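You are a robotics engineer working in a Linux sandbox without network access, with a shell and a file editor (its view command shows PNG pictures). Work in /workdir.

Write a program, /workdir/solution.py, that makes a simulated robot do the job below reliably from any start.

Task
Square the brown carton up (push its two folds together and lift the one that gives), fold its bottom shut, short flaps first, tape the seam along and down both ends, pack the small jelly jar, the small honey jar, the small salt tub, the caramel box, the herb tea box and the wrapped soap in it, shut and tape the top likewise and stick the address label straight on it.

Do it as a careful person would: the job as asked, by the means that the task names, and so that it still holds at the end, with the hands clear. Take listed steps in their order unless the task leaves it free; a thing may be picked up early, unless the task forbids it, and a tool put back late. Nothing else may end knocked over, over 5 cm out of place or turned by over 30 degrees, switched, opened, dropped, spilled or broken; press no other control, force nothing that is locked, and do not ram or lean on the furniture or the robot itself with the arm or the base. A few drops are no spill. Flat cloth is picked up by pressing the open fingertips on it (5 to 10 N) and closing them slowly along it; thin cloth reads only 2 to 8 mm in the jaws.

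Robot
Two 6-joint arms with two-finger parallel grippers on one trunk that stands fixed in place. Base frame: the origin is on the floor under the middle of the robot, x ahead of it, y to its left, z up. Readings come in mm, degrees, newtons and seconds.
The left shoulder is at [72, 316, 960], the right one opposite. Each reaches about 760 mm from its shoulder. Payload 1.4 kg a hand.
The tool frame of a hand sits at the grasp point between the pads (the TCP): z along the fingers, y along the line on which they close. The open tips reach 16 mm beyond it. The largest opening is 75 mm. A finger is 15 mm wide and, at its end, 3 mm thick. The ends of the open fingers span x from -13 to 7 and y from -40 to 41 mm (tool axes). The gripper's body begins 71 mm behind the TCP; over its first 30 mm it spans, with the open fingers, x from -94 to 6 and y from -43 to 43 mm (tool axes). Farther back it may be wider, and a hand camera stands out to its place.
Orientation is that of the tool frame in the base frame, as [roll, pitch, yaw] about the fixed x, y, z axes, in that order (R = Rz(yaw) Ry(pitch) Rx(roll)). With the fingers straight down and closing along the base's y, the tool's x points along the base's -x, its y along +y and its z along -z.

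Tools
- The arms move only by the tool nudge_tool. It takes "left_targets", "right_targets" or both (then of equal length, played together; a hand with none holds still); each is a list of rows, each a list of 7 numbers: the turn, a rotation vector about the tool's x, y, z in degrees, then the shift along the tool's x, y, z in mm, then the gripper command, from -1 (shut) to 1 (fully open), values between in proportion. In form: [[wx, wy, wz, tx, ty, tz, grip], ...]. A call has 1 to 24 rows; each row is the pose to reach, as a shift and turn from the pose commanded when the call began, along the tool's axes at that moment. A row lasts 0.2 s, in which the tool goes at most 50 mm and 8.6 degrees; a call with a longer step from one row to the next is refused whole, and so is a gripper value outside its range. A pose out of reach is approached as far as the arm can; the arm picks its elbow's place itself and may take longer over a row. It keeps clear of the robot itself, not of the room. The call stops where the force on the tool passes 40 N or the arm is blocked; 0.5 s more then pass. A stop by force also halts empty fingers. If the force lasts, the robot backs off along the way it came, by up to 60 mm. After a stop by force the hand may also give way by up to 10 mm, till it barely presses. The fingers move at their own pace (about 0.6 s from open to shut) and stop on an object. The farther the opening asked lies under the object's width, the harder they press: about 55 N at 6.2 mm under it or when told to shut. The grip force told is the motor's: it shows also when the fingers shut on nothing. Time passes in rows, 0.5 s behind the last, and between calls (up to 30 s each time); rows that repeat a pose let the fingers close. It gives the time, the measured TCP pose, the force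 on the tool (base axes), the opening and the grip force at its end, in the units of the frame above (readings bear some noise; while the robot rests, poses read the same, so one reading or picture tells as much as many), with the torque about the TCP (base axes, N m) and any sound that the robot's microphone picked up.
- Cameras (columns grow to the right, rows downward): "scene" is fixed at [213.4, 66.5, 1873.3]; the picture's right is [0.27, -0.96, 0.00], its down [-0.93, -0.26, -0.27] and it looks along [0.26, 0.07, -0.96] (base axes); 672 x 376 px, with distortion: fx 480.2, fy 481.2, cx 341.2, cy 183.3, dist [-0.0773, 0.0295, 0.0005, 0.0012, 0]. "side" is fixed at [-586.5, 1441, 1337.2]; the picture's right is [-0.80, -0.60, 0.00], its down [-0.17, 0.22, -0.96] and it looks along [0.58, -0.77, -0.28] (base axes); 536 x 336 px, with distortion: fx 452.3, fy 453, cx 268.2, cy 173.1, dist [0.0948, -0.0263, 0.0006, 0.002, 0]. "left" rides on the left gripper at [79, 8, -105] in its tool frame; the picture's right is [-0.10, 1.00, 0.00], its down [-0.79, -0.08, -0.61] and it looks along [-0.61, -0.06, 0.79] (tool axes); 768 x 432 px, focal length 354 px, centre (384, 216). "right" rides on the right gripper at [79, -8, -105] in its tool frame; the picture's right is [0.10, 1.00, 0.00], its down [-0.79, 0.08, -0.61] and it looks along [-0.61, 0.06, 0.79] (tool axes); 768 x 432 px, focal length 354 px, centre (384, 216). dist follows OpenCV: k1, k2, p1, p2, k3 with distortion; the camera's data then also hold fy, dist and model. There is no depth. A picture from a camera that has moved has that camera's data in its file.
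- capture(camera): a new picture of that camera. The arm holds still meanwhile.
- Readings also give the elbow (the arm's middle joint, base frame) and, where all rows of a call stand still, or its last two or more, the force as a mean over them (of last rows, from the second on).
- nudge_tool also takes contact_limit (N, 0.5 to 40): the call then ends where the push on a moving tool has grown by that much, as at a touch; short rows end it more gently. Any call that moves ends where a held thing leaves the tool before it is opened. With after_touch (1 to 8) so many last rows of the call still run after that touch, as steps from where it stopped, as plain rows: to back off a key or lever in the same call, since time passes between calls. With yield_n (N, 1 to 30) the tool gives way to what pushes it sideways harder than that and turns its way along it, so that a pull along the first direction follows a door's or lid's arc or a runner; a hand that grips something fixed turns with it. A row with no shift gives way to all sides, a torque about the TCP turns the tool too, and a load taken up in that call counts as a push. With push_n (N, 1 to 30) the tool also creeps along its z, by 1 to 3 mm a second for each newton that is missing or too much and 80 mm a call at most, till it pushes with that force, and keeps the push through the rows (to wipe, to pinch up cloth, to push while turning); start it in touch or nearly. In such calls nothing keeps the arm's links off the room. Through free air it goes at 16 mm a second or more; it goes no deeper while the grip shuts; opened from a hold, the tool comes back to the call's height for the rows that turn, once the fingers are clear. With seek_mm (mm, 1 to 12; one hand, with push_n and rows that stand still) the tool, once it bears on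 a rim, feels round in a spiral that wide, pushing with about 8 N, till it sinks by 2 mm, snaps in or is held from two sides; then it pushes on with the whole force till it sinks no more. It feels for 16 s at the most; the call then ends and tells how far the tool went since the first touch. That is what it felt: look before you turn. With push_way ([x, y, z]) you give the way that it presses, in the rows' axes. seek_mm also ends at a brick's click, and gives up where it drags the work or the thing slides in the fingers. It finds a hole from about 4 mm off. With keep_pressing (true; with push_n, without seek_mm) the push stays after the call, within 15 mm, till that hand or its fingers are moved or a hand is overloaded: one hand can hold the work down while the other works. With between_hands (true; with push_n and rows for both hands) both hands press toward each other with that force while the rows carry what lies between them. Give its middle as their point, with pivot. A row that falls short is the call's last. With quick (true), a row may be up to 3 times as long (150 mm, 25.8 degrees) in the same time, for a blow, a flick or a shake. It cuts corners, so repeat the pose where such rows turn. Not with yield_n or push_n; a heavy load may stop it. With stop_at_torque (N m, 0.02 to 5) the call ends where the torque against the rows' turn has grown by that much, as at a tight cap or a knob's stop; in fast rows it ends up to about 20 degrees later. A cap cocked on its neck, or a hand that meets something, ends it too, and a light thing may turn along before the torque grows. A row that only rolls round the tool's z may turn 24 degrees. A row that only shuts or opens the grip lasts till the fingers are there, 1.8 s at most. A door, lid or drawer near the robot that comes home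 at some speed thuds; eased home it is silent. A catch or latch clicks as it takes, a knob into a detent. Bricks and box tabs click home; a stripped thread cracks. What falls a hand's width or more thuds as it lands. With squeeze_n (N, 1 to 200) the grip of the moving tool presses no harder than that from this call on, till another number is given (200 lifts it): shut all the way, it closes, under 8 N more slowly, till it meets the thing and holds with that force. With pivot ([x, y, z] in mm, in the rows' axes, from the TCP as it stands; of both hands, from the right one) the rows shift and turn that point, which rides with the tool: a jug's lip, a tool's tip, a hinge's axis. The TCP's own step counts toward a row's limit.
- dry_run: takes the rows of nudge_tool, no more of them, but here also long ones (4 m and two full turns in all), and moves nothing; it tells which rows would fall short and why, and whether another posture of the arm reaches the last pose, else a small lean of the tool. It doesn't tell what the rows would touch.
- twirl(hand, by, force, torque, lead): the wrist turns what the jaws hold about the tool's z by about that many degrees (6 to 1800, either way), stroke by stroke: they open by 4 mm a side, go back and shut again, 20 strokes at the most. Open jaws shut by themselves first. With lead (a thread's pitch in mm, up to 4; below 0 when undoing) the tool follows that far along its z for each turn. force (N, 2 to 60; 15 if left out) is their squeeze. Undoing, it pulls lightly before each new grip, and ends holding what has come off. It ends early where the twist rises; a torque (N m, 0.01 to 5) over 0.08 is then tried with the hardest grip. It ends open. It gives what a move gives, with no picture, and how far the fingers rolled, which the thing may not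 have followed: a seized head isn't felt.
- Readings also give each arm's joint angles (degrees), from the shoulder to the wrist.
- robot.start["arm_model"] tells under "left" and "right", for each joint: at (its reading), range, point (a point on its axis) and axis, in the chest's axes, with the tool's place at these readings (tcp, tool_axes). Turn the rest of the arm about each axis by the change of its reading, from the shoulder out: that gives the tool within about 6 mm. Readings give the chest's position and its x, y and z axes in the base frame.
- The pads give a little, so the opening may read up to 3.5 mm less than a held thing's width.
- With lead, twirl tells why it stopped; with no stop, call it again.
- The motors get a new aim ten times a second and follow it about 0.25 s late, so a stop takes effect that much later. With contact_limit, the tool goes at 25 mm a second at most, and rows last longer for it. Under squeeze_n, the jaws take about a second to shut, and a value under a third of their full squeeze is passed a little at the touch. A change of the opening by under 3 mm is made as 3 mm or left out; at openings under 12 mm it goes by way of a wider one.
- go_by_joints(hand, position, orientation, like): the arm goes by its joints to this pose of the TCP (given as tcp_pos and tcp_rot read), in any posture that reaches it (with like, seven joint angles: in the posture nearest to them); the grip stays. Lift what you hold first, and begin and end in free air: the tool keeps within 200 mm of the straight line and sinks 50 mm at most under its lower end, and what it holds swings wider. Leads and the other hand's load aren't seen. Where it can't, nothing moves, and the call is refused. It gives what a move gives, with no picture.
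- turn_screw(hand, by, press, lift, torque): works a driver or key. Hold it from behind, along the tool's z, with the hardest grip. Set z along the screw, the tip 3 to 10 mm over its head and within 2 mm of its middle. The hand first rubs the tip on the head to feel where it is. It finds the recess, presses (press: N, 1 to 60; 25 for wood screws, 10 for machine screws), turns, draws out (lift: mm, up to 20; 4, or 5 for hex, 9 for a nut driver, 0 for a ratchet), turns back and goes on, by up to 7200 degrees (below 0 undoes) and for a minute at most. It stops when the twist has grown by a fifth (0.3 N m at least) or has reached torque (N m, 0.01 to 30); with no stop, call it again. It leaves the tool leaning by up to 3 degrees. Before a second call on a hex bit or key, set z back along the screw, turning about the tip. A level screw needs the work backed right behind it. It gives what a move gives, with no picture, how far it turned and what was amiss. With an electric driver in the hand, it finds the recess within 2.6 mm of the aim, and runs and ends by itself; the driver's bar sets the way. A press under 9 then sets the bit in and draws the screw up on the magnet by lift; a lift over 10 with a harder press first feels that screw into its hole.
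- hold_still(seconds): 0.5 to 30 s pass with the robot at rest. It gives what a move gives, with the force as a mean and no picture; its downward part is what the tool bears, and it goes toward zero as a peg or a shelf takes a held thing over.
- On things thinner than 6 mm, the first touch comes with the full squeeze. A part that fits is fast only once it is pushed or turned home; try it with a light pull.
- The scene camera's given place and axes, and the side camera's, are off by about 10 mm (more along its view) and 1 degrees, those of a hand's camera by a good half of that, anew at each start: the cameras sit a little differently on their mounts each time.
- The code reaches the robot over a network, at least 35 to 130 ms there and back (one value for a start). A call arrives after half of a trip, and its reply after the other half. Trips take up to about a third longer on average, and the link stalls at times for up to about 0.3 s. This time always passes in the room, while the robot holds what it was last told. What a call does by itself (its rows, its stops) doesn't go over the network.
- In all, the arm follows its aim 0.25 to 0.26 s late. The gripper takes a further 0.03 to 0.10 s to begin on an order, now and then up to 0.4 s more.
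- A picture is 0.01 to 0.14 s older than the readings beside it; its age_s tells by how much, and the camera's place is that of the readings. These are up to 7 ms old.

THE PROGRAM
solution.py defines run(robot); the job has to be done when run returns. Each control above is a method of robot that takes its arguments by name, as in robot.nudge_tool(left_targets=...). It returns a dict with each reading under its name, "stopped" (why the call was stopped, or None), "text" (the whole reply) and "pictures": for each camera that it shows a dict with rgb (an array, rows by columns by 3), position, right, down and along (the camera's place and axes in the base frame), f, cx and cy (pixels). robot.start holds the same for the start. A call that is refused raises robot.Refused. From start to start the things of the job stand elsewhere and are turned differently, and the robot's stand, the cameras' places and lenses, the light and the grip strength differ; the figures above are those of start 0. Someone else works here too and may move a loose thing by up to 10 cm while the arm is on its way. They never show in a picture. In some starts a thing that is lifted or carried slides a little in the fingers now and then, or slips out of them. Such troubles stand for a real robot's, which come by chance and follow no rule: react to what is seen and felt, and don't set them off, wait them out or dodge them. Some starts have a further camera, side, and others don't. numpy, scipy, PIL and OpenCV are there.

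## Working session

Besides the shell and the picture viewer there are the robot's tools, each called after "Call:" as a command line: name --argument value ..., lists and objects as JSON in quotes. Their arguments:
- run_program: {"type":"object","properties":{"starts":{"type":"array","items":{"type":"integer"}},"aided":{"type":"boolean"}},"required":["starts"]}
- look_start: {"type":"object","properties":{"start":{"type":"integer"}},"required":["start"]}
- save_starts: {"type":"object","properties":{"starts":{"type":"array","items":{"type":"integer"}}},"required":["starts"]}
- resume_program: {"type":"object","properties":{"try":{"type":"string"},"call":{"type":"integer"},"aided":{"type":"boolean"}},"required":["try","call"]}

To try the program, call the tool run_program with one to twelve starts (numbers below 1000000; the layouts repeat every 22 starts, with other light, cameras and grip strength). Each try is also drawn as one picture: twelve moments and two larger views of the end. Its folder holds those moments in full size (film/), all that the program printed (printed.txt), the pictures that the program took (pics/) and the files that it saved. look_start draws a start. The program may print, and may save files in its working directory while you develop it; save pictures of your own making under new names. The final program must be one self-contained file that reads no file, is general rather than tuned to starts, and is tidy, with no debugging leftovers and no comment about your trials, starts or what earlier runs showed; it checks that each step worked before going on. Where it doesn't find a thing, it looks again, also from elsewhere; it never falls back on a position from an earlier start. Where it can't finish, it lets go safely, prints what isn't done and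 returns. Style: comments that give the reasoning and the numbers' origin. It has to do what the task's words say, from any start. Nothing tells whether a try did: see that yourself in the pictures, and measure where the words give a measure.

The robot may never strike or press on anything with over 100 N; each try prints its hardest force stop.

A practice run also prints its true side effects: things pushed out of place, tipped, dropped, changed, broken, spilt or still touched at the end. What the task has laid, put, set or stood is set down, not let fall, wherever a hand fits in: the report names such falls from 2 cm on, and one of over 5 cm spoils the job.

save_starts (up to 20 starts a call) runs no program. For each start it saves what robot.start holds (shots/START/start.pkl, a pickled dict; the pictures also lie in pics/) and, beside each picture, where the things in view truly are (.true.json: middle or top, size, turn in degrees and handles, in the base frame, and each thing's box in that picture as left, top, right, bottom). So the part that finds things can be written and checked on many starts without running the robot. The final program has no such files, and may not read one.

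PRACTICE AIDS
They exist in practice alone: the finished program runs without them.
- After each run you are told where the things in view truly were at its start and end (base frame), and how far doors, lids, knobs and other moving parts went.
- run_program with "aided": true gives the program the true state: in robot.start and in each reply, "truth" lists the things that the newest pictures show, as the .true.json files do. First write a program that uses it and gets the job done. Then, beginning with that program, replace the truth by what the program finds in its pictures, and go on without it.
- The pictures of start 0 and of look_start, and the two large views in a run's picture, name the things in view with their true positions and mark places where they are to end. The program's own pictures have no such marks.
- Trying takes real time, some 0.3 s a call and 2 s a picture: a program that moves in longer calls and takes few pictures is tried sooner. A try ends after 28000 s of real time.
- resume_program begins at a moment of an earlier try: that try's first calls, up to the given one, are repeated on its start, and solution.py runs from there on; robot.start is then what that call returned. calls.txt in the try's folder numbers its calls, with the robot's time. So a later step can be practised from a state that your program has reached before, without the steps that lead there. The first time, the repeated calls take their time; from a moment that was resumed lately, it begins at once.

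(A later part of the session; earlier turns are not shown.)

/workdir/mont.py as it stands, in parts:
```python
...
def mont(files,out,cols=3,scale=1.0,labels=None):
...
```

```bash
cd /workdir; python3 - <<'E'
import glob,os,cv2,sys
sys.path.insert(0,'/workdir'); from mont import mont
d='runs/131_start179'
ps={int(os.path.basename(f).split('_')[0]):f for f in glob.glob(d+'/pics/*.png')}
ns=[n for n in sorted(ps) if 540<=n<=600][:12]
mont([cv2.resize(cv2.imread(ps[n]),(384,216)) for n in ns],'v/s179.png',4,1,[str(n) for n in ns])
E
grep -n "CKPT\|Failed" runs/132_start180/log.txt; awk '/CKPT seal call/,/CKPT turn/' runs/132_start180/log.txt | grep -v "^   r\|dq\|anchored" | grep -v "^#.* go<" | cut -c1-230 | head -150
```

```text
1:CKPT survey call 0 t 0
24:CKPT open call 32 t 34
93:CKPT stand call 109 t 176
111:CKPT fold call 131 t 203
211:CKPT long call 240 t 304
244:CKPT seal call 274 t 335
335:   ! Failed: the long flaps do not lie flat
512:   ! Failed: the tape gun was blocked
726:CKPT turn call 795 t 1065
765:CKPT pack call 840 t 1126
902:CKPT slide call 981 t 1320
917:CKPT fold2 call 998 t 1336
965:CKPT long2 call 1050 t 1387
998:CKPT seal2 call 1084 t 1420
1131:CKPT label call 1206 t 1588
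1167:CKPT home call 1251 t 1652
1171:CKPT end call 1255 t 1658
CKPT seal call 274 t 335
    recognise on flaps [0.84] [480. -64. -36.  88.  84.  85.  52.  57.]
   standing [52. 57.]
#281 t347 shove<seal | r [ 499 -176  834] e[ 0 -1  0] f[ 0.6  0.7 -1.4] g0
#282 t348 shove<seal | r [ 507 -167  834] e[ 1 -1  0] f[ 0.3  0.8 -1.3] g0
#283 t349 shove<seal | r [ 511 -158  833] e[-1  0 -1] f[-0.1  0.6 -0.8] g0
#284 t350 shove<seal | r [ 512 -158  834] e[1 0 0] f[-0.1  0.5 -0.3] g0
#285 t351 shove<seal | r [ 499 -174  832] e[ 0  1 -3] f[-1.  -1.6  3. ] g0
    saw carton [497. -51. -27.  89.  82.  83.  52.  58.] moved 12 sup 0.91/347 cpu 0.2 err None  c [457, -122, 846] yaw -27.0 tilt 90; cin [492, -54, 891] yaw -27.0 tilt None; bb=48 fb=53 lb=88 rb=88 ft=1 lt=1 lw=89
#291 t363 shove<seal | l [605 -16 831] e[ 1  1 -3] f[ 1.  -1.1 -0.9] g0
#292 t363 shove<seal | l [600 -25 829] e[ 0  1 -5] f[ 0.7 -0.9 -0.1] g0
#293 t364 shove<seal | l [600 -25 830] e[ 0  1 -4] f[-0.6  0.1  1.1] g0
#294 t365 shove<seal | l [609  -7 836] e[0 0 2] f[-1.   0.9  0.7] g0
    saw carton [497. -61. -31.  89.  80.  81.  52.  58.] moved 5 sup 0.87/345 cpu 0.2 err None  c [452, -129, 846] yaw -31.0 tilt 90; cin [491, -63, 891] yaw -31.0 tilt None; bb=48 fb=53 lb=88 rb=88 ft=1 lt=1 lw=89 rw=89
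#300 t376 shove<seal | r [388 -88 835] e[ 0 -1  0] f[ 1.2  2.7 -3.2] g0
#301 t377 shove<seal | r [390 -81 835] e[-1  0  0] f[ 1.   2.1 -2.4] g0
#302 t378 shove<seal | r [391 -81 835] e[0 1 0] f[ 1.2  2.1 -2.7] g0
#303 t379 shove<seal | r [ 379 -100  834] e[-1  0 -1] f[-0.8 -1.7  2.9] g0
    saw carton [502. -52. -34.  89.  83.  77.  52.  57.] moved 7 sup 0.88/344 cpu 0.2 err None  c [455, -119, 846] yaw -34.0 tilt 90; cin [498, -55, 891] yaw -34.0 tilt None; bb=48 fb=52 lb=87 rb=87 ft=1 lt=1 lw=90
#309 t388 shove<seal | l [478  58 825] e[ -2   0 -10] f[ 0.2 -0.   0.5] g0
#310 t389 shove<seal | l [480  52 839] e[5 2 4] f[ 0.  -0.9 -0.1] g0
#311 t390 shove<seal | l [476  49 837] e[ 0 -1  2] f[-0.5 -0.3  0.4] g0
#312 t391 shove<seal | l [485  67 835] e[-1  0  1] f[-0.2  0.7  0.9] g0
    saw carton [495. -60. -30.  89.  81.  75.  52.  57.] moved 6 sup 0.88/361 cpu 0.2 err None  c [452, -129, 846] yaw -30.0 tilt 90; cin [490, -63, 891] yaw -30.0 tilt None; bb=48 fb=52 lb=87 rb=87 ft=1 lt=1 lw=90 rw=90
#318 t401 shove<seal | r [386 -87 834] e[0 1 0] f[ 0.7  0.8 -1.1] g0
#319 t402 shove<seal | r [392 -81 835] e[2 1 1] f[ 0.6  0.7 -1.2] g0
#320 t402 shove<seal | r [393 -81 835] e[3 1 0] f[-0.1 -0.  -0.4] g0
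#321 t404 shove<seal | r [381 -98 833] e[ 1  0 -2] f[-1.  -2.1  3.2] g0
    saw carton [504. -52. -34.  89.  83.  75.  51.  59.] moved 9 sup 0.87/329 cpu 0.2 err None  c [457, -119, 846] yaw -34.0 tilt 90; cin [500, -55, 891] yaw -34.0 tilt None; bb=48 fb=52 lb=87 rb=87 ft=1 lt=1 lw=90
#327 t413 shove<seal | l [482  57 830] e[ 0 -2 -4] f[-0.2  0.1  0.5] g0
#328 t414 shove<seal | l [476  53 835] e[1 3 0] f[-0.6 -0.5 -0.3] g0
#329 t415 shove<seal | l [475  50 835] e[-1  0  0] f[-0.2 -0.6  0.3] g0
#330 t416 shove<seal | l [485  67 834] e[-2  0  0] f[-0.1  0.6  0.6] g0
    saw carton [497. -60. -30.  89.  82.  74.  52.  57.] moved 6 sup 0.88/357 cpu 0.2 err None  c [454, -130, 846] yaw -30.0 tilt 90; cin [492, -63, 891] yaw -30.0 tilt None; bb=48 fb=52 lb=87 rb=87 ft=1 lt=1 lw=90
#336 t426 shove<seal | r [391 -88 835] e[2 0 0] f[ 1.1  1.6 -2.1] g0
#337 t427 shove<seal | r [393 -83 834] e[1 0 0] f[ 0.6  1.4 -1.5] g0
#338 t428 shove<seal | r [393 -83 834] e[1 0 0] f[ 0.4  1.5 -1.5] g0
#339 t429 shove<seal | r [382 -99 834] e[ 0  1 -1] f[-0.8 -2.2  3.5] g0
    saw carton [504. -52. -33.  89.  81.  75.  51.  56.] moved 7 sup 0.86/335 cpu 0.2 err None  c [458, -119, 846] yaw -33.0 tilt 90; cin [500, -55, 891] yaw -33.0 tilt None; bb=48 fb=52 lb=87 rb=87 ft=1 lt=1 lw=90
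#346 t439 shove<seal | l [481  58 830] e[ 1  0 -4] f[ 0.1 -0.6  0.4] g0
#347 t440 shove<seal | l [478  50 837] e[ 2 -1  3] f[ 0.2 -0.8  0.5] g0
#348 t441 shove<seal | l [475  51 836] e[0 0 2] f[-0.2 -0.7  0.1] g0
#349 t442 shove<seal | l [486  67 837] e[ 0 -1  2] f[-0.4  0.7  0.7] g0
    saw carton [498. -59. -29.  89.  78.  68.  52.  57.] moved 5 sup 0.89/356 cpu 0.2 err None  c [456, -129, 846] yaw -29.0 tilt 90; cin [494, -62, 891] yaw -29.0 tilt None; bb=48 fb=52 lb=87 rb=87 ft=1 lt=1 lw=90
#355 t451 shove<seal | r [388 -89 833] e[-1  0 -2] f[ 0.7  1.3 -1.7] g0
#356 t452 shove<seal | r [397 -81 837] e[4 1 2] f[ 0.6  1.4 -1.8] g0
#357 t453 shove<seal | r [395 -81 836] e[2 1 1] f[ 0.2  0.9 -1.4] g0
#358 t454 shove<seal | r [ 382 -100  833] e[-1 -1 -1] f[-0.5 -1.2  1.9] g0
    saw carton [508. -51. -33.  89.  78.  73.  51.  56.] moved 10 sup 0.86/335 cpu 0.2 err None  c [462, -117, 846] yaw -33.0 tilt 90; cin [503, -53, 891] yaw -33.0 tilt None; bb=48 fb=52 lb=87 rb=87 ft=1 lt=1 lw=90
#364 t464 shove<seal | l [480  60 826] e[-4  0 -9] f[-0.1  0.1  0.8] g0
#365 t465 shove<seal | l [480  50 839] e[2 1 5] f[-0.4 -0.3  0.7] g0
#366 t466 shove<seal | l [479  49 839] e[1 0 5] f[-0.4 -0.9 -0.4] g0
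#367 t467 shove<seal | l [488  67 836] e[0 1 2] f[-0.5  0.5  0.8] g0
    saw carton [500. -58. -29.  90.  78.  68.  52.  59.] moved 6 sup 0.89/353 cpu 0.2 err None  c [459, -128, 846] yaw -29.0 tilt 90; cin [496, -61, 891] yaw -29.0 tilt None; bb=48 fb=52 lb=87 rb=87 ft=1 lt=1 lw=90
    saw tape gun [ 489. -484.   47.] moved 4 sup 0.88/177 cpu 0.1 err [-5.3  0.5  0.6] 
#375 t478 seize_gun<take_gun | r [ 521 -450  728] e[0 0 1] f[ 0.  -0.   0.3] g75
#376 t481 seize_gun<take_gun | r [ 521 -449  727] e[0 0 0] f[ 0. -0. -0.] g22
#377 t482 seize_gun<take_gun | r [ 520 -450  767] e[-2  0 -5] f[-1.2 -0.4  2.4] g22
#378 t483 lift<take_gun | r [ 523 -450  830] e[ 2  0 -2] f[-1.8 -0.4  2.6] g22
    saw carton [499. -63. -29.  89.  75.  69.  50.  56.] moved 5 sup 0.86/203 cpu 0.1 err None  c [459, -128, 846] yaw -29.0 tilt 90; cin [496, -61, 891] yaw -29.0 tilt None; bb=48 lb=87 ft=1 lt=1 bw=90 lw=90
beside 52.13300807568878 58.296969226182924 [446.5 -33.6 899. ] [ 0.4 -0.2 -0.9]
#382 t489 hold_shut<tape | l [443 -32 910] e[-3  1 11] f[  2.1  -1.4 -25.1] g45
   ! Failed: the long flaps do not lie flat
#383 t490 lift<seal | l [446 -34 943] e[-1  0 -6] f[-0.8  0.5  3. ] g44
#385 t496 lay_gun<put_gun | r [ 521 -451  730] e[ 0 -1  1] f[ 0.   0.3 -0. ] g22 CLEAR-7
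#386 t497 lay_gun<put_gun | r [ 520 -450  728] e[-1 -1  1] f[ 0.4  0.1 -1.2] g22
#387 t499 lay_gun<put_gun | r [ 521 -449  728] e[-1  1  1] f[ 0.1 -0.2 -0.8] g75
#388 t500 lay_gun<put_gun | r [ 520 -451  814] e[-2 -1 -3] f[-0.5 -0.4  0.9] g75
    recognise on flaps [0.71, 0.84] [500. -60. -28.  90.  86.  86.  55.  56.]
   peek left [ 324.  183. 1019.] 83.0 10.0
   peek right [ 598. -237.  939.] 68.0 8.0
    saw carton [501. -59. -28.  90.  83.  84.  55.  57.] moved 0 sup 0.87/344 cpu 0.2 err None  c [460, -130, 846] yaw -28.0 tilt 90; cin [497, -63, 891] yaw -28.0 tilt None; bb=51 fb=52 lb=87 rb=87 ft=1 lt=1 lw=90
   tape 1 5 5 5 3 3 0 0 4 10 6 4 1 0 0 0 0 0 0
    recognise on flaps [0.87] [501. -59. -28.  90.  86.  86.  55.  57.]
   standing [55. 57.]
#410 t525 shove<seal | r [391 -92 833] e[-1 -1 -1] f[ 1.   2.4 -2.8] g0
#411 t526 shove<seal | r [397 -84 834] e[0 0 0] f[ 1.1  2.2 -2.3] g0
#412 t527 shove<seal | r [397 -83 835] e[0 1 0] f[ 0.9  1.7 -1.9] g0
#413 t528 shove<seal | r [ 389 -101  834] e[ 1  1 -1] f[-1.  -2.1  3. ] g0
    saw carton [509. -52. -32.  90.  80.  84.  54.  56.] moved 8 sup 0.86/328 cpu 0.2 err None  c [464, -120, 846] yaw -32.0 tilt 90; cin [504, -54, 891] yaw -32.0 tilt None; bb=51 fb=52 lb=87 rb=87 ft=1 lt=1 lw=90
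#419 t538 shove<seal | l [621 -27 829] e[ 2  0 -5] f[ 0.4 -0.3  0.1] g0
#420 t539 shove<seal | l [616 -32 833] e[ 2  3 -2] f[ 0.1 -0.7  0.1] g0
#421 t540 shove<seal | l [614 -35 834] e[ 0  0 -1] f[-0.5 -0.2  0.7] g0
#422 t541 shove<seal | l [625 -19 838] e[1 0 4] f[-0.6  0.7  0.3] g0
    saw carton [504. -58. -34.  90.  82.  81.  54.  56.] moved 3 sup 0.85/331 cpu 0.2 err None  c [457, -124, 846] yaw -34.0 tilt 90; cin [499, -60, 891] yaw -34.0 tilt None; bb=51 fb=52 lb=87 rb=87 ft=1 lw=90 rw=90
#428 t551 shove<seal | l [480  54 826] e[-1  1 -8] f[ 0.4 -0.7 -0. ] g0
#429 t552 shove<seal | l [480  49 837] e[2 1 2] f[ 0.3 -1.   0.2] g0
#430 t552 shove<seal | l [479  48 836] e[0 0 1] f[-0.2 -0.8  0.3] g0
#431 t554 shove<seal | l [489  65 836] e[-1  0  2] f[-0.   0.3  0.3] g0
    saw carton [499. -63. -32.  90.  80.  79.  54.  56.] moved 4 sup 0.86/343 cpu 0.2 err None  c [455, -131, 846] yaw -31.0 tilt 90; cin [494, -66, 891] yaw -31.0 tilt None; bb=51 fb=51 lb=87 rb=87 ft=1 lw=90 rw=90
#437 t563 shove<seal | r [391 -89 835] e[ 1 -1  1] f[ 1.8  2.1 -2.8] g0
#438 t564 shove<seal | r [391 -82 834] e[-1  1  0] f[-0.4  0.  -0.4] g0
#439 t565 shove<seal | r [392 -82 834] e[-1  1  0] f[-0.1 -0.1 -0.3] g0
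#440 t566 shove<seal | r [ 381 -100  834] e[-1  0 -1] f[-3.5 -3.5  4.7] g0
    saw carton [504. -55. -35.  90.  82.  76.  54.  56.] moved 6 sup 0.86/331 cpu 0.2 err None  c [456, -121, 846] yaw -34.0 tilt 90; cin [500, -58, 891] yaw -34.0 tilt None; bb=51 fb=51 lb=87 rb=87 ft=1 lt=1 lw=90
#447 t577 shove<seal | l [483  56 830] e[ 0  1 -5] f[ 0.  -0.3  0.5] g0
#448 t578 shove<seal | l [479  49 837] e[1 2 3] f[ 0.3 -1.1 -0.1] g0
#449 t578 shove<seal | l [479  48 835] e[1 0 1] f[-0.2 -0.8  0. ] g0
#450 t580 shove<seal | l [488  64 837] e[-1  0  2] f[-0.4  0.6  0.3] g0
    saw carton [497. -62. -31.  90.  80.  74.  54.  58.] moved 5 sup 0.83/341 cpu 0.2 err None  c [453, -131, 846] yaw -31.0 tilt 90; cin [492, -65, 891] yaw -31.0 tilt None; bb=51 fb=51 lb=87 rb=87 ft=1 lw=90 rw=90
#456 t589 shove<seal | r [387 -90 833] e[ 0 -2 -1] f[ 0.8  1.3 -1.8] g0
#457 t590 shove<seal | r [393 -82 835] e[2 0 0] f[ 0.7  1.2 -1.2] g0
#458 t591 shove<seal | r [393 -82 835] e[2 0 0] f[ 0.1  0.7 -0.5] g0
#459 t592 shove<seal | r [379 -99 832] e[-2  0 -2] f[-1.1 -2.5  3.8] g0
    saw carton [504. -52. -34.  90.  77.  76.  54.  63.] moved 8 sup 0.87/329 cpu 0.2 err None  c [457, -119, 846] yaw -34.0 tilt 90; cin [500, -56, 891] yaw -34.0 tilt None; bb=51 fb=51 lb=87 rb=87 ft=1 lt=1 lw=90
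#465 t602 shove<seal | l [480  59 828] e[-1  1 -6] f[-0.1 -0.8  0. ] g0
#466 t602 shove<seal | l [479  50 837] e[2 1 2] f[ 0.1 -1.3 -0.2] g0
#467 t603 shove<seal | l [477  49 836] e[ 1 -1  1] f[-0.1 -1.1 -0.2] g0
#468 t604 shove<seal | l [488  66 836] e[0 0 1] f[0.  0.3 0.2] g0
    saw carton [496. -60. -30.  90.  75.  74.  54.  56.] moved 6 sup 0.85/346 cpu 0.2 err None  c [454, -129, 846] yaw -30.0 tilt 90; cin [492, -63, 891] yaw -30.0 tilt None; bb=51 fb=51 lb=87 rb=87 ft=1 lt=1 lw=90
#474 t614 shove<seal | r [390 -88 835] e[2 0 1] f[ 0.8  1.7 -2. ] g0
#475 t615 shove<seal | r [391 -82 835] e[0 0 0] f[ 0.4  1.5 -1.9] g0
#476 t616 shove<seal | r [391 -81 834] e[0 1 0] f[ 0.2  0.8 -1. ] g0
#477 t617 shove<seal | r [383 -99 833] e[ 2  0 -1] f[-0.4 -0.8  1.4] g0
    saw carton [503. -52. -33.  90.  72.  74.  54.  56.] moved 7 sup 0.83/321 cpu 0.2 err None  c [457, -119, 846] yaw -33.0 tilt 90; cin [499, -55, 891] yaw -33.0 tilt None; bb=51 fb=51 lb=87 rb=87 ft=0 lt=1 lw=90
#483 t626 shove<seal | l [478  58 828] e[-1  0 -6] f[0.2 0.4 0.7] g0
#484 t627 shove<seal | l [477  52 837] e[2 1 3] f[ 0.1 -0.   0.6] g0
#485 t628 shove<seal | l [475  52 835] e[0 1 0] f[-0.4  0.   0.5] g0
#486 t629 shove<seal | l [485  68 836] e[-1  0  2] f[-0.5  0.7  0.8] g0
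    saw carton [497. -58. -30.  90.  70.  68.  54.  56.] moved 5 sup 0.87/353 cpu 0.2 err None  c [455, -128, 846] yaw -30.0 tilt 90; cin [493, -61, 891] yaw -30.0 tilt None; bb=51 fb=51 lb=87 rb=87 ft=0 lt=1 lw=90
#492 t638 shove<seal | r [386 -86 834] e[-2  1 -1] f[ 0.9  1.  -1.3] g0
#493 t639 shove<seal | r [393 -82 834] e[2 0 0] f[ 0.8  1.  -1.3] g0
#494 t640 shove<seal | r [393 -82 834] e[2 0 0] f[ 0.1  0.4 -0.4] g0
#495 t641 shove<seal | r [381 -99 833] e[ 0  0 -1] f[-1.  -2.1  3.2] g0
    saw carton [506. -52. -33.  89.  72.  73.  54.  56.] moved 8 sup 0.85/332 cpu 0.2 err None  c [460, -119, 846] yaw -33.0 tilt 90; cin [501, -54, 891] yaw -33.0 tilt None; bb=51 fb=51 lb=87 rb=87 ft=0 lt=1 lw=90
    saw tape gun [ 488. -485.   46.] moved 1 sup 0.82/170 cpu 0.1 err [-5.5  0.   0.5] 
#503 t654 seize_gun<take_gun | r [ 521 -450  728] e[0 0 1] f[ 0.5 -0.1 -0.2] g75
#504 t656 seize_gun<take_gun | r [ 520 -450  727] e[0 0 0] f[ 0.1 -0.1  0. ] g22
#505 t658 seize_gun<take_gun | r [ 519 -451  768] e[-1 -1 -4] f[-1.7 -0.2  2.6] g22
#506 t659 lift<take_gun | r [ 524 -452  830] e[ 3 -2 -2] f[-1.1 -0.5  2.2] g22
    saw carton [503. -56. -33.  89.  70.  71.  53.  55.] moved 5 sup 0.84/193 cpu 0.1 err None  c [460, -119, 846] yaw -33.0 tilt 90; cin [501, -54, 891] yaw -33.0 tilt None; bb=51 lb=87 ft=0 lt=1 lw=90 rw=90
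beside 52.13300807568878 56.51749592414633 [452.9 -23.4 899. ] [ 0.4 -0.3 -0.9]
#510 t665 hold_shut<tape | l [448 -23 905] e[-4  1  6] f[  2.   -1.2 -24.9] g45
      roller [139.   3.  -1.] f [-0. -0. -1.] gun ('true', [142.0, 4.0, -3.0], 92)  c [460, -120, 846] yaw -32.0 tilt 90; bb=90 fb=90 lb=90 rb=90
#541 t709 lift<tape | l [452 -24 943] e[-1 -1 -6] f[-0.5  0.5  2.7] g44
      roller [-101.   -2.   19.] f [-0. -1.  1.] gun ('true', [-98.0, 0.0, 17.0], 91)  [497, -53, 891] yaw -33.0 tilt None; bb=90 fb=90 lb=90 lt=1 b
beside 40.94982951761027 35.84736154321858 [523.5 -56.6 899. ] [ 0.2 -0.6 -0.8]
   ! 565  left hand : row 7 (row 7: the arm would meet the other arm; short by 7.0 mm and 1.0 degrees)
#565 t741 brace<tape | l [518 -53 896] e[0 0 0] f[  0.8  -1.7 -19.5] g0
   ! 567  right hand : row 1 (row 1: the arm would meet the other arm; short by 6.0 mm and 1.0 degrees)
   ! Failed: the tape gun was blocked
#570 t746 lift<seal | l [517 -52 943] e[-1  1 -3] f[0.1 0.3 0.2] g0
   ! 573  heard: snap
#576 t767 lay_gun<put_gun | r [ 522 -452  731] e[ 2 -1  2] f[ 0.9  0.6 -0.7] g22 CLEAR-7
#577 t768 lay_gun<put_gun | r [ 523 -451  729] e[ 2 -1  2] f[ 0.4  0.4 -1.3] g22
#578 t770 lay_gun<put_gun | r [ 523 -452  729] e[ 2 -2  3] f[ 0.6  0.6 -1.7] g75
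#579 t771 lay_gun<put_gun | r [ 521 -450  813] e[ 1  1 -4] f[-0.3 -0.4  1.1] g75
    recognise on flaps [0.81] [503. -51. -33.  90.  90.  90.  90.  90.]
   peek left [ 347.  205. 1019.] 83.0 10.0
   peek right [ 619. -257.  939.] 69.0 13.0
```

View /workdir/v/s179.png

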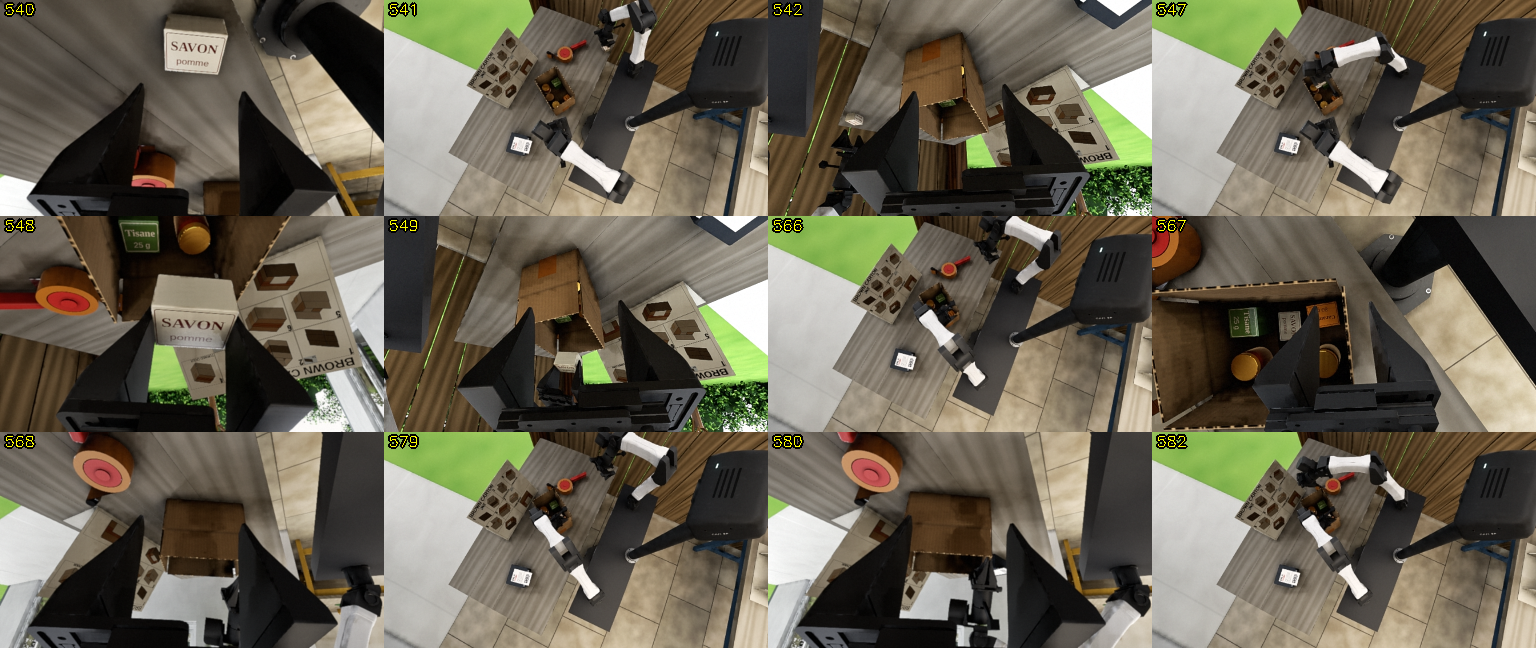

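```bash
cd /workdir; awk '/CKPT seal call/,/CKPT turn/' runs/132_start180/log.txt | grep -v "^   r\|dq\|anchored" | grep -v "^#.* go<" | grep -v "shove<" | cut -c1-200 | tail -48; grep -n "places" src/*.py; grep -h "hold_shut<" runs/12[0-9]_*/log.txt runs/13*/log.txt | cut -c1-120 | tail -60
```

```text
   ! Failed: the tape gun was blocked
#570 t746 lift<seal | l [517 -52 943] e[-1  1 -3] f[0.1 0.3 0.2] g0
   ! 573  heard: snap
#576 t767 lay_gun<put_gun | r [ 522 -452  731] e[ 2 -1  2] f[ 0.9  0.6 -0.7] g22 CLEAR-7
#577 t768 lay_gun<put_gun | r [ 523 -451  729] e[ 2 -1  2] f[ 0.4  0.4 -1.3] g22
#578 t770 lay_gun<put_gun | r [ 523 -452  729] e[ 2 -2  3] f[ 0.6  0.6 -1.7] g75
#579 t771 lay_gun<put_gun | r [ 521 -450  813] e[ 1  1 -4] f[-0.3 -0.4  1.1] g75
    recognise on flaps [0.81] [503. -51. -33.  90.  90.  90.  90.  90.]
   peek left [ 347.  205. 1019.] 83.0 10.0
   peek right [ 619. -257.  939.] 69.0 13.0
    saw carton [503. -51. -33.  90.  90.  90.  90.  90.] moved 0 sup 0.82/323 cpu 0.2 err None  c [456, -120, 846] yaw -33.0 tilt 90; cin [497, -55, 891] yaw -33.0 tilt None; bb=90 fb=90 lb=90 rb=90 f
   tape 1 22 22 21 21 21 20 21 22 20 17 16 15 24 23 23 0 0 1
    saw carton [497. -57. -30.  90.  90.  90.  90.  90.] moved 4 sup 0.83/341 cpu 0.2 err None  c [454, -128, 846] yaw -30.0 tilt 90; cin [493, -61, 891] yaw -30.0 tilt None; bb=90 fb=90 lb=90 rb=90 f
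    saw carton [504. -49. -33.  90.  90.  90.  90.  90.] moved 8 sup 0.84/335 cpu 0.2 err None  c [457, -117, 846] yaw -33.0 tilt 90; cin [499, -53, 891] yaw -33.0 tilt None; bb=90 fb=90 lb=90 rb=90 f
    saw carton [497. -57. -29.  90.  90.  90.  90.  90.] moved 6 sup 0.87/347 cpu 0.2 err None  c [455, -128, 846] yaw -29.0 tilt 90; cin [492, -61, 891] yaw -29.0 tilt None; bb=90 fb=90 lb=90 rb=90 f
    saw carton [506. -49. -32.  90.  90.  90.  90.  90.] moved 9 sup 0.80/327 cpu 0.2 err None  c [460, -117, 846] yaw -32.0 tilt 90; cin [500, -52, 891] yaw -32.0 tilt None; bb=90 fb=90 lb=90 rb=90 f
    saw carton [500. -57. -28.  90.  90.  90.  90.  90.] moved 5 sup 0.87/365 cpu 0.2 err None  c [459, -128, 846] yaw -28.0 tilt 90; cin [495, -61, 891] yaw -28.0 tilt None; bb=90 fb=90 lb=90 rb=90 f
    saw carton [507. -49. -31.  90.  90.  90.  90.  90.] moved 8 sup 0.81/327 cpu 0.2 err None  c [462, -118, 846] yaw -31.0 tilt 90; cin [502, -52, 891] yaw -31.0 tilt None; bb=90 fb=90 lb=90 rb=90 f
    saw carton [504. -56. -34.  90.  90.  90.  90.  90.] moved 3 sup 0.82/315 cpu 0.2 err None  c [456, -123, 846] yaw -34.0 tilt 90; cin [499, -60, 891] yaw -34.0 tilt None; bb=90 fb=90 lb=90 rb=90 f
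    saw carton [499. -62. -31.  90.  90.  90.  90.  90.] moved 4 sup 0.88/350 cpu 0.2 err None  c [454, -131, 846] yaw -31.0 tilt 90; cin [493, -65, 891] yaw -31.0 tilt None; bb=90 fb=90 lb=90 rb=90 f
    saw carton [507. -55. -34.  90.  90.  90.  90.  90.] moved 8 sup 0.85/333 cpu 0.2 err None  c [459, -122, 846] yaw -34.0 tilt 90; cin [502, -58, 891] yaw -34.0 tilt None; bb=90 fb=90 lb=90 rb=90 f
    saw carton [501. -60. -31.  90.  90.  90.  90.  90.] moved 4 sup 0.85/348 cpu 0.2 err None  c [457, -130, 846] yaw -30.0 tilt 90; cin [495, -63, 891] yaw -30.0 tilt None; bb=90 fb=90 lb=90 rb=90 f
    saw tape gun [ 491. -486.   47.] moved 4 sup 0.84/170 cpu 0.1 err [-5.1  0.7  0.2] 
#691 t920 seize_gun<take_gun | r [ 523 -452  727] e[ 0 -1  0] f[0.4 0.1 0.2] g75
#692 t923 seize_gun<take_gun | r [ 522 -451  725] e[-1  0 -1] f[-0.1  0.1  0.2] g22
#693 t924 seize_gun<take_gun | r [ 522 -452  767] e[-1 -1 -5] f[-1.3 -0.3  2.5] g22
#694 t925 lift<take_gun | r [ 522 -453  830] e[-1 -1 -2] f[-1.4  0.1  2. ] g22
    saw carton [499. -65. -31.  90.  90.  90.  90.  90.] moved 5 sup 0.84/187 cpu 0.1 err None  c [457, -130, 846] yaw -30.0 tilt 90; cin [495, -63, 891] yaw -30.0 tilt None; bb=90 lb=90 rb=90 ft=0 lt
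beside 52.13300807568878 58.021379812207854 [447.1 -34.2 899. ] [ 0.4 -0.3 -0.9]
#698 t931 hold_shut<tape | l [432 -25 905] e[-14   9   6] f[  3.4  -2.  -26.7] g45
      roller [142.   1.  -4.] f [-0. -0. -1.] gun ('true', [146.0, 1.0, -8.0], 92)  [495, -64, 891] yaw -30.0 tilt None; bb=90 fb=90 lb=90 lt=1 b
#730 t976 lift<tape | l [442 -33 942] e[-5  1 -6] f[-0.3  0.6  2.9] g44
      roller [-103.    2.   24.] f [ 0. -1.  1.] gun ('true', [-101.0, 2.0, 21.0], 91)  [495, -64, 891] yaw -30.0 tilt None; bb=90 fb=90 lb=90 lt=1 b
beside 40.94982951761027 49.1152272104613 [517.9 -64.3 899. ] [ 0.2 -0.6 -0.8]
#754 t1008 brace<tape | l [517 -65 912] e[-1 -1 13] f[  1.2  -2.1 -20.7] g0
   ! 765  heard: snap
      roller [-139.    3.  -50.] f [-1. -2.  2.] gun ('true', [-140.0, -1.0, -53.0], 92)  [497, -66, 891] yaw -30.0 tilt None; bb=90 fb=90 lb=90 rb=90 
#770 t1026 lift<seal | l [518 -65 942] e[ 1 -1 -6] f[-0.3  0.4  1.3] g0
#775 t1043 lay_gun<put_gun | r [ 524 -454  729] e[ 0 -3  0] f[0.1 0.5 0.6] g22 CLEAR-7
#776 t1044 lay_gun<put_gun | r [ 523 -453  726] e[-1 -2 -1] f[-0.   0.2 -0.6] g22
#777 t1047 lay_gun<put_gun | r [ 523 -453  726] e[ 0 -2 -1] f[-0.1  0.2 -0.5] g75
#778 t1048 lay_gun<put_gun | r [ 522 -452  813] e[-2 -1 -4] f[-0.7 -0.4  1.3] g75
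    recognise on flaps [0.85] [498. -58. -31.  90.  90.  90.  90.  90.]
   peek left [ 332.  191. 1019.] 83.0 9.0
   peek right [ 589. -239.  939.] 68.0 7.0
    saw carton [499. -58. -31.  90.  90.  90.  90.  90.] moved 0 sup 0.86/340 cpu 0.2 err None  c [455, -128, 846] yaw -30.0 tilt 90; cin [493, -62, 891] yaw -30.0 tilt None; bb=90 fb=90 lb=90 rb=90 f
   tape 24 23 22 22 23 23 22 21 19 17 17 14 13 20 21 23 28 27 28
CKPT turn call 795 t 1065
src/b_arm.py:108:    def reaching(self, R, *places, point=0 * X):
src/b_arm.py:109:        """These tool axes, leant outward as little as gives the joints 6 degrees to spare at all the places."""
src/b_arm.py:110:        axis = np.cross(places[0] - base(self.side), Z)
src/b_arm.py:112:                   key=lambda A: min(6, *(self.reach(p - A @ point, A)[1] for p in places)))
src/g_open.py:45:def choose_places(bot):
src/g_open.py:52:    xs, bot.places = grid(np.arange(420, 541, 10), np.arange(-155, 41, 10), (-28, -32, -36, -40)), {}
src/g_open.py:57:        bot.places[work] = xs[merit.argmax()]
src/g_open.py:67:        choose('folding ' + end, bot.places[end], rate(L, flap_grip, 20), rate(L, sweep_end, 75))
src/g_open.py:72:    """What the carton sweeps as it is swung round at its places."""
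src/g_open.py:73:    return [block(local(x, 0 * X), (125, 125, 99), rot(Z, turn)) for x in bot.places.values() for turn in (0, 30, 60)]
src/g_open.py:239:    choose_places(bot)
src/g_open.py:242:    LOG('places', bot.flat_place, *bot.places.values(), bot.gun.x.round(), bot.gun_home)  #D
src/g_open.py:316:    place = bot.places['folding bottom'] - 4 * Z
src/i_tape.py:74:    """The merit of these places of the gun for a grip: the hand's room and reach."""
src/i_tape.py:103:    """Moves the gun if it crowds the carton's places, or if the taping grip on it is beyond the arm's reach or the wrist's roll."""
src/i_tape.py:104:    gun, zone = bot.gun, [block(local(x, 0 * X), (125, 95, 99), rot(Z, x[2])) for x in bot.places.values()]
src/i_tape.py:155:    """Of all these places for the left fingertips and tool axes, the pair that leaves the gun most room.
src/i_tape.py:331:    """The number of places on the seam and down the end walls at which no picture shows tape.
src/i_tape.py:343:    places = [(X * along, Z) for along in np.linspace(-102, 102, 13)]
src/i_tape.py:344:    places += [(X * end * (LONG / 2 + CARD) - Z * down, X * end) for end in (1, -1) for down in (12, 27, 42)]
src/i_tape.py:346:    for place, normal in places:
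src/j_turn.py:66:            shove(bot, bot.places['bottom'] + 12 * X)  # nearer, the hand's camera meets the robot's body
src/j_turn.py:68:        elif stand(bot, bot.right, bot.places['packing'], 'upright'):
src/l_label.py:93:        if astray(bot.carton, bot.places['top']) > 60:
src/l_label.py:94:            shift_parcel(bot, bot.places['top'])
src/z_run.py:10:    slide(bot, bot.places['folding top'] - 4 * Z)
src/z_run.py:17:         ('taping the bottom', lambda bot: seal(bot, bot.places['bottom'])),
src/z_run.py:21:         ('taping the top', lambda bot: seal(bot, bot.places['top'])),
#232 t298 hold_shut<tape | l [412  -9 905] e[-2  2  6] f[  2.1  -1.7 -25.4] g45
#252 t318 hold_shut<tape | l [416 -15 903] e[-6  1  4] f[  2.5  -1.3 -24.7] g45
#659 t810 hold_shut<tape | l [447 -20 832] e[-6  0  5] f[  2.9  -1.6 -25.6] g44
#272 t364 hold_shut<tape | l [424 -25 906] e[-3  3  7] f[  1.9  -1.6 -25.3] g45
#682 t900 hold_shut<tape | l [438 -19 833] e[-3  2  6] f[  2.2  -1.6 -25.6] g45
#303 t417 hold_shut<tape | l [429 -18 905] e[-5  1  6] f[  2.5  -1.6 -25.3] g45
#705 t937 hold_shut<tape | l [448 -23 833] e[-6  2  6] f[  2.9  -1.8 -26. ] g45
#243 t318 hold_shut<tape | l [429 -25 903] e[-6 -1  4] f[  2.6  -1.4 -24.4] g45
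#657 t823 hold_shut<tape | l [441 -20 830] e[-8  2  4] f[  3.3  -1.9 -25.7] g44
#254 t358 hold_shut<tape | l [420 -10 904] e[-5  0  5] f[  2.7  -1.5 -25.3] g44
#672 t898 hold_shut<tape | l [445 -15 833] e[-6  1  7] f[  2.9  -1.8 -26.3] g45
#243 t319 hold_shut<tape | l [415 -38 904] e[-6  0  5] f[  2.7  -2.  -25.2] g45
#669 t862 hold_shut<tape | l [448 -20 829] e[-8  3  2] f[  2.6  -1.7 -25.2] g44
#268 t358 hold_shut<tape | l [427 -17 903] e[-5  1  4] f[  2.4  -1.7 -25.1] g44
#673 t877 hold_shut<tape | l [430 -38 829] e[-6  4  2] f[  2.2  -1.7 -25.1] g44
#261 t358 hold_shut<tape | l [426 -17 903] e[-5  3  4] f[  2.1  -1.4 -24.6] g45
#694 t900 hold_shut<tape | l [436 -21 832] e[-6  2  5] f[  2.5  -1.5 -25.5] g45
#241 t328 hold_shut<tape | l [421 -12 904] e[-4  3  5] f[  2.5  -1.9 -25.5] g44
#654 t840 hold_shut<tape | l [452 -19 832] e[-5  2  5] f[  2.4  -1.7 -25.5] g44
#261 t341 hold_shut<tape | l [421 -17 904] e[-5  1  5] f[  2.6  -1.6 -25.2] g45
#310 t408 hold_shut<tape | l [420 -18 903] e[-6  1  5] f[  2.5  -1.5 -25. ] g45
#432 t581 hold_shut<tape | l [404  -3 902] e[-15   6   3] f[  3.8  -2.1 -27. ] g45
#843 t1084 hold_shut<tape | l [446 -19 831] e[-7  1  5] f[  3.   -1.7 -25.9] g45
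#264 t342 hold_shut<tape | l [424 -17 905] e[-3  4  6] f[  1.9  -1.9 -25.4] g45
#687 t860 hold_shut<tape | l [437 -16 831] e[-3  4  4] f[  1.9  -1.9 -25.5] g44
#257 t348 hold_shut<tape | l [415 -11 904] e[-5  1  5] f[  2.3  -1.4 -24.9] g45
#679 t886 hold_shut<tape | l [430 -10 831] e[-6  4  4] f[  2.5  -1.7 -25.5] g45
#306 t400 hold_shut<tape | l [445 -98 904] e[-5  0  5] f[  2.4  -1.8 -24.2] g45
#733 t932 hold_shut<tape | l [ 431 -114  833] e[-6  0  6] f[  2.4  -1.8 -24.9] g45
#321 t405 hold_shut<tape | l [416 -36 905] e[-2  3  6] f[  1.8  -1.5 -24.3] g45
#752 t950 hold_shut<tape | l [445 -30 832] e[-5  1  6] f[  2.8  -1.8 -25.7] g45
#245 t310 hold_shut<tape | l [427 -20 902] e[-7  1  3] f[  2.5  -1.5 -24.7] g45
#648 t802 hold_shut<tape | l [449 -19 832] e[-7  2  5] f[  3.1  -2.  -26.1] g45
#261 t340 hold_shut<tape | l [416 -10 905] e[-6  3  6] f[  2.5  -1.6 -25.5] g45
#680 t845 hold_shut<tape | l [446 -23 832] e[-7  1  6] f[  3.1  -1.8 -26.2] g44
#273 t374 hold_shut<tape | l [435 -27 904] e[-3  3  5] f[  2.1  -1.6 -24.5] g45
#685 t899 hold_shut<tape | l [443 -23 830] e[-6  2  3] f[  2.6  -1.6 -25.3] g44
#250 t343 hold_shut<tape | l [428  -9 902] e[-5  2  3] f[  2.3  -1.5 -24.6] g44
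#752 t971 hold_shut<tape | l [433 -34 830] e[-8  1  3] f[  2.8  -1.7 -25.4] g44
#250 t324 hold_shut<tape | l [423 -24 902] e[-6  2  3] f[  2.5  -1.6 -24.8] g45
#673 t832 hold_shut<tape | l [446 -26 828] e[-8  2  1] f[  2.2  -1.2 -24.3] g44
#261 t332 hold_shut<tape | l [428 -18 906] e[-4  2  7] f[  2.5  -1.8 -25.8] g45
#666 t831 hold_shut<tape | l [438 -21 833] e[-3  2  6] f[  2.3  -1.7 -25.9] g44
#302 t404 hold_shut<tape | l [420 -18 903] e[-7  2  4] f[  2.5  -1.6 -25.1] g44
#262 t354 hold_shut<tape | l [430 -14 903] e[-5  0  4] f[  2.6  -1.6 -24.6] g45
#368 t503 hold_shut<tape | l [405 -12 901] e[-17   7   2] f[  4.2  -2.4 -26.9] g45
#787 t1023 hold_shut<tape | l [444 -19 830] e[-7  0  3] f[  3.   -1.7 -25.2] g44
#251 t329 hold_shut<tape | l [437 -21 903] e[-5  1  4] f[  2.4  -1.5 -24.7] g44
#652 t819 hold_shut<tape | l [444 -18 831] e[-7  1  4] f[  2.8  -1.7 -25.6] g44
#382 t489 hold_shut<tape | l [443 -32 910] e[-3  1 11] f[  2.1  -1.4 -25.1] g45
#510 t665 hold_shut<tape | l [448 -23 905] e[-4  1  6] f[  2.   -1.2 -24.9] g45
#698 t931 hold_shut<tape | l [432 -25 905] e[-14   9   6] f[  3.4  -2.  -26.7] g45
#1110 t1456 hold_shut<tape | l [438 -30 835] e[-4  1  8] f[  2.4  -1.4 -25.9] g45
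```

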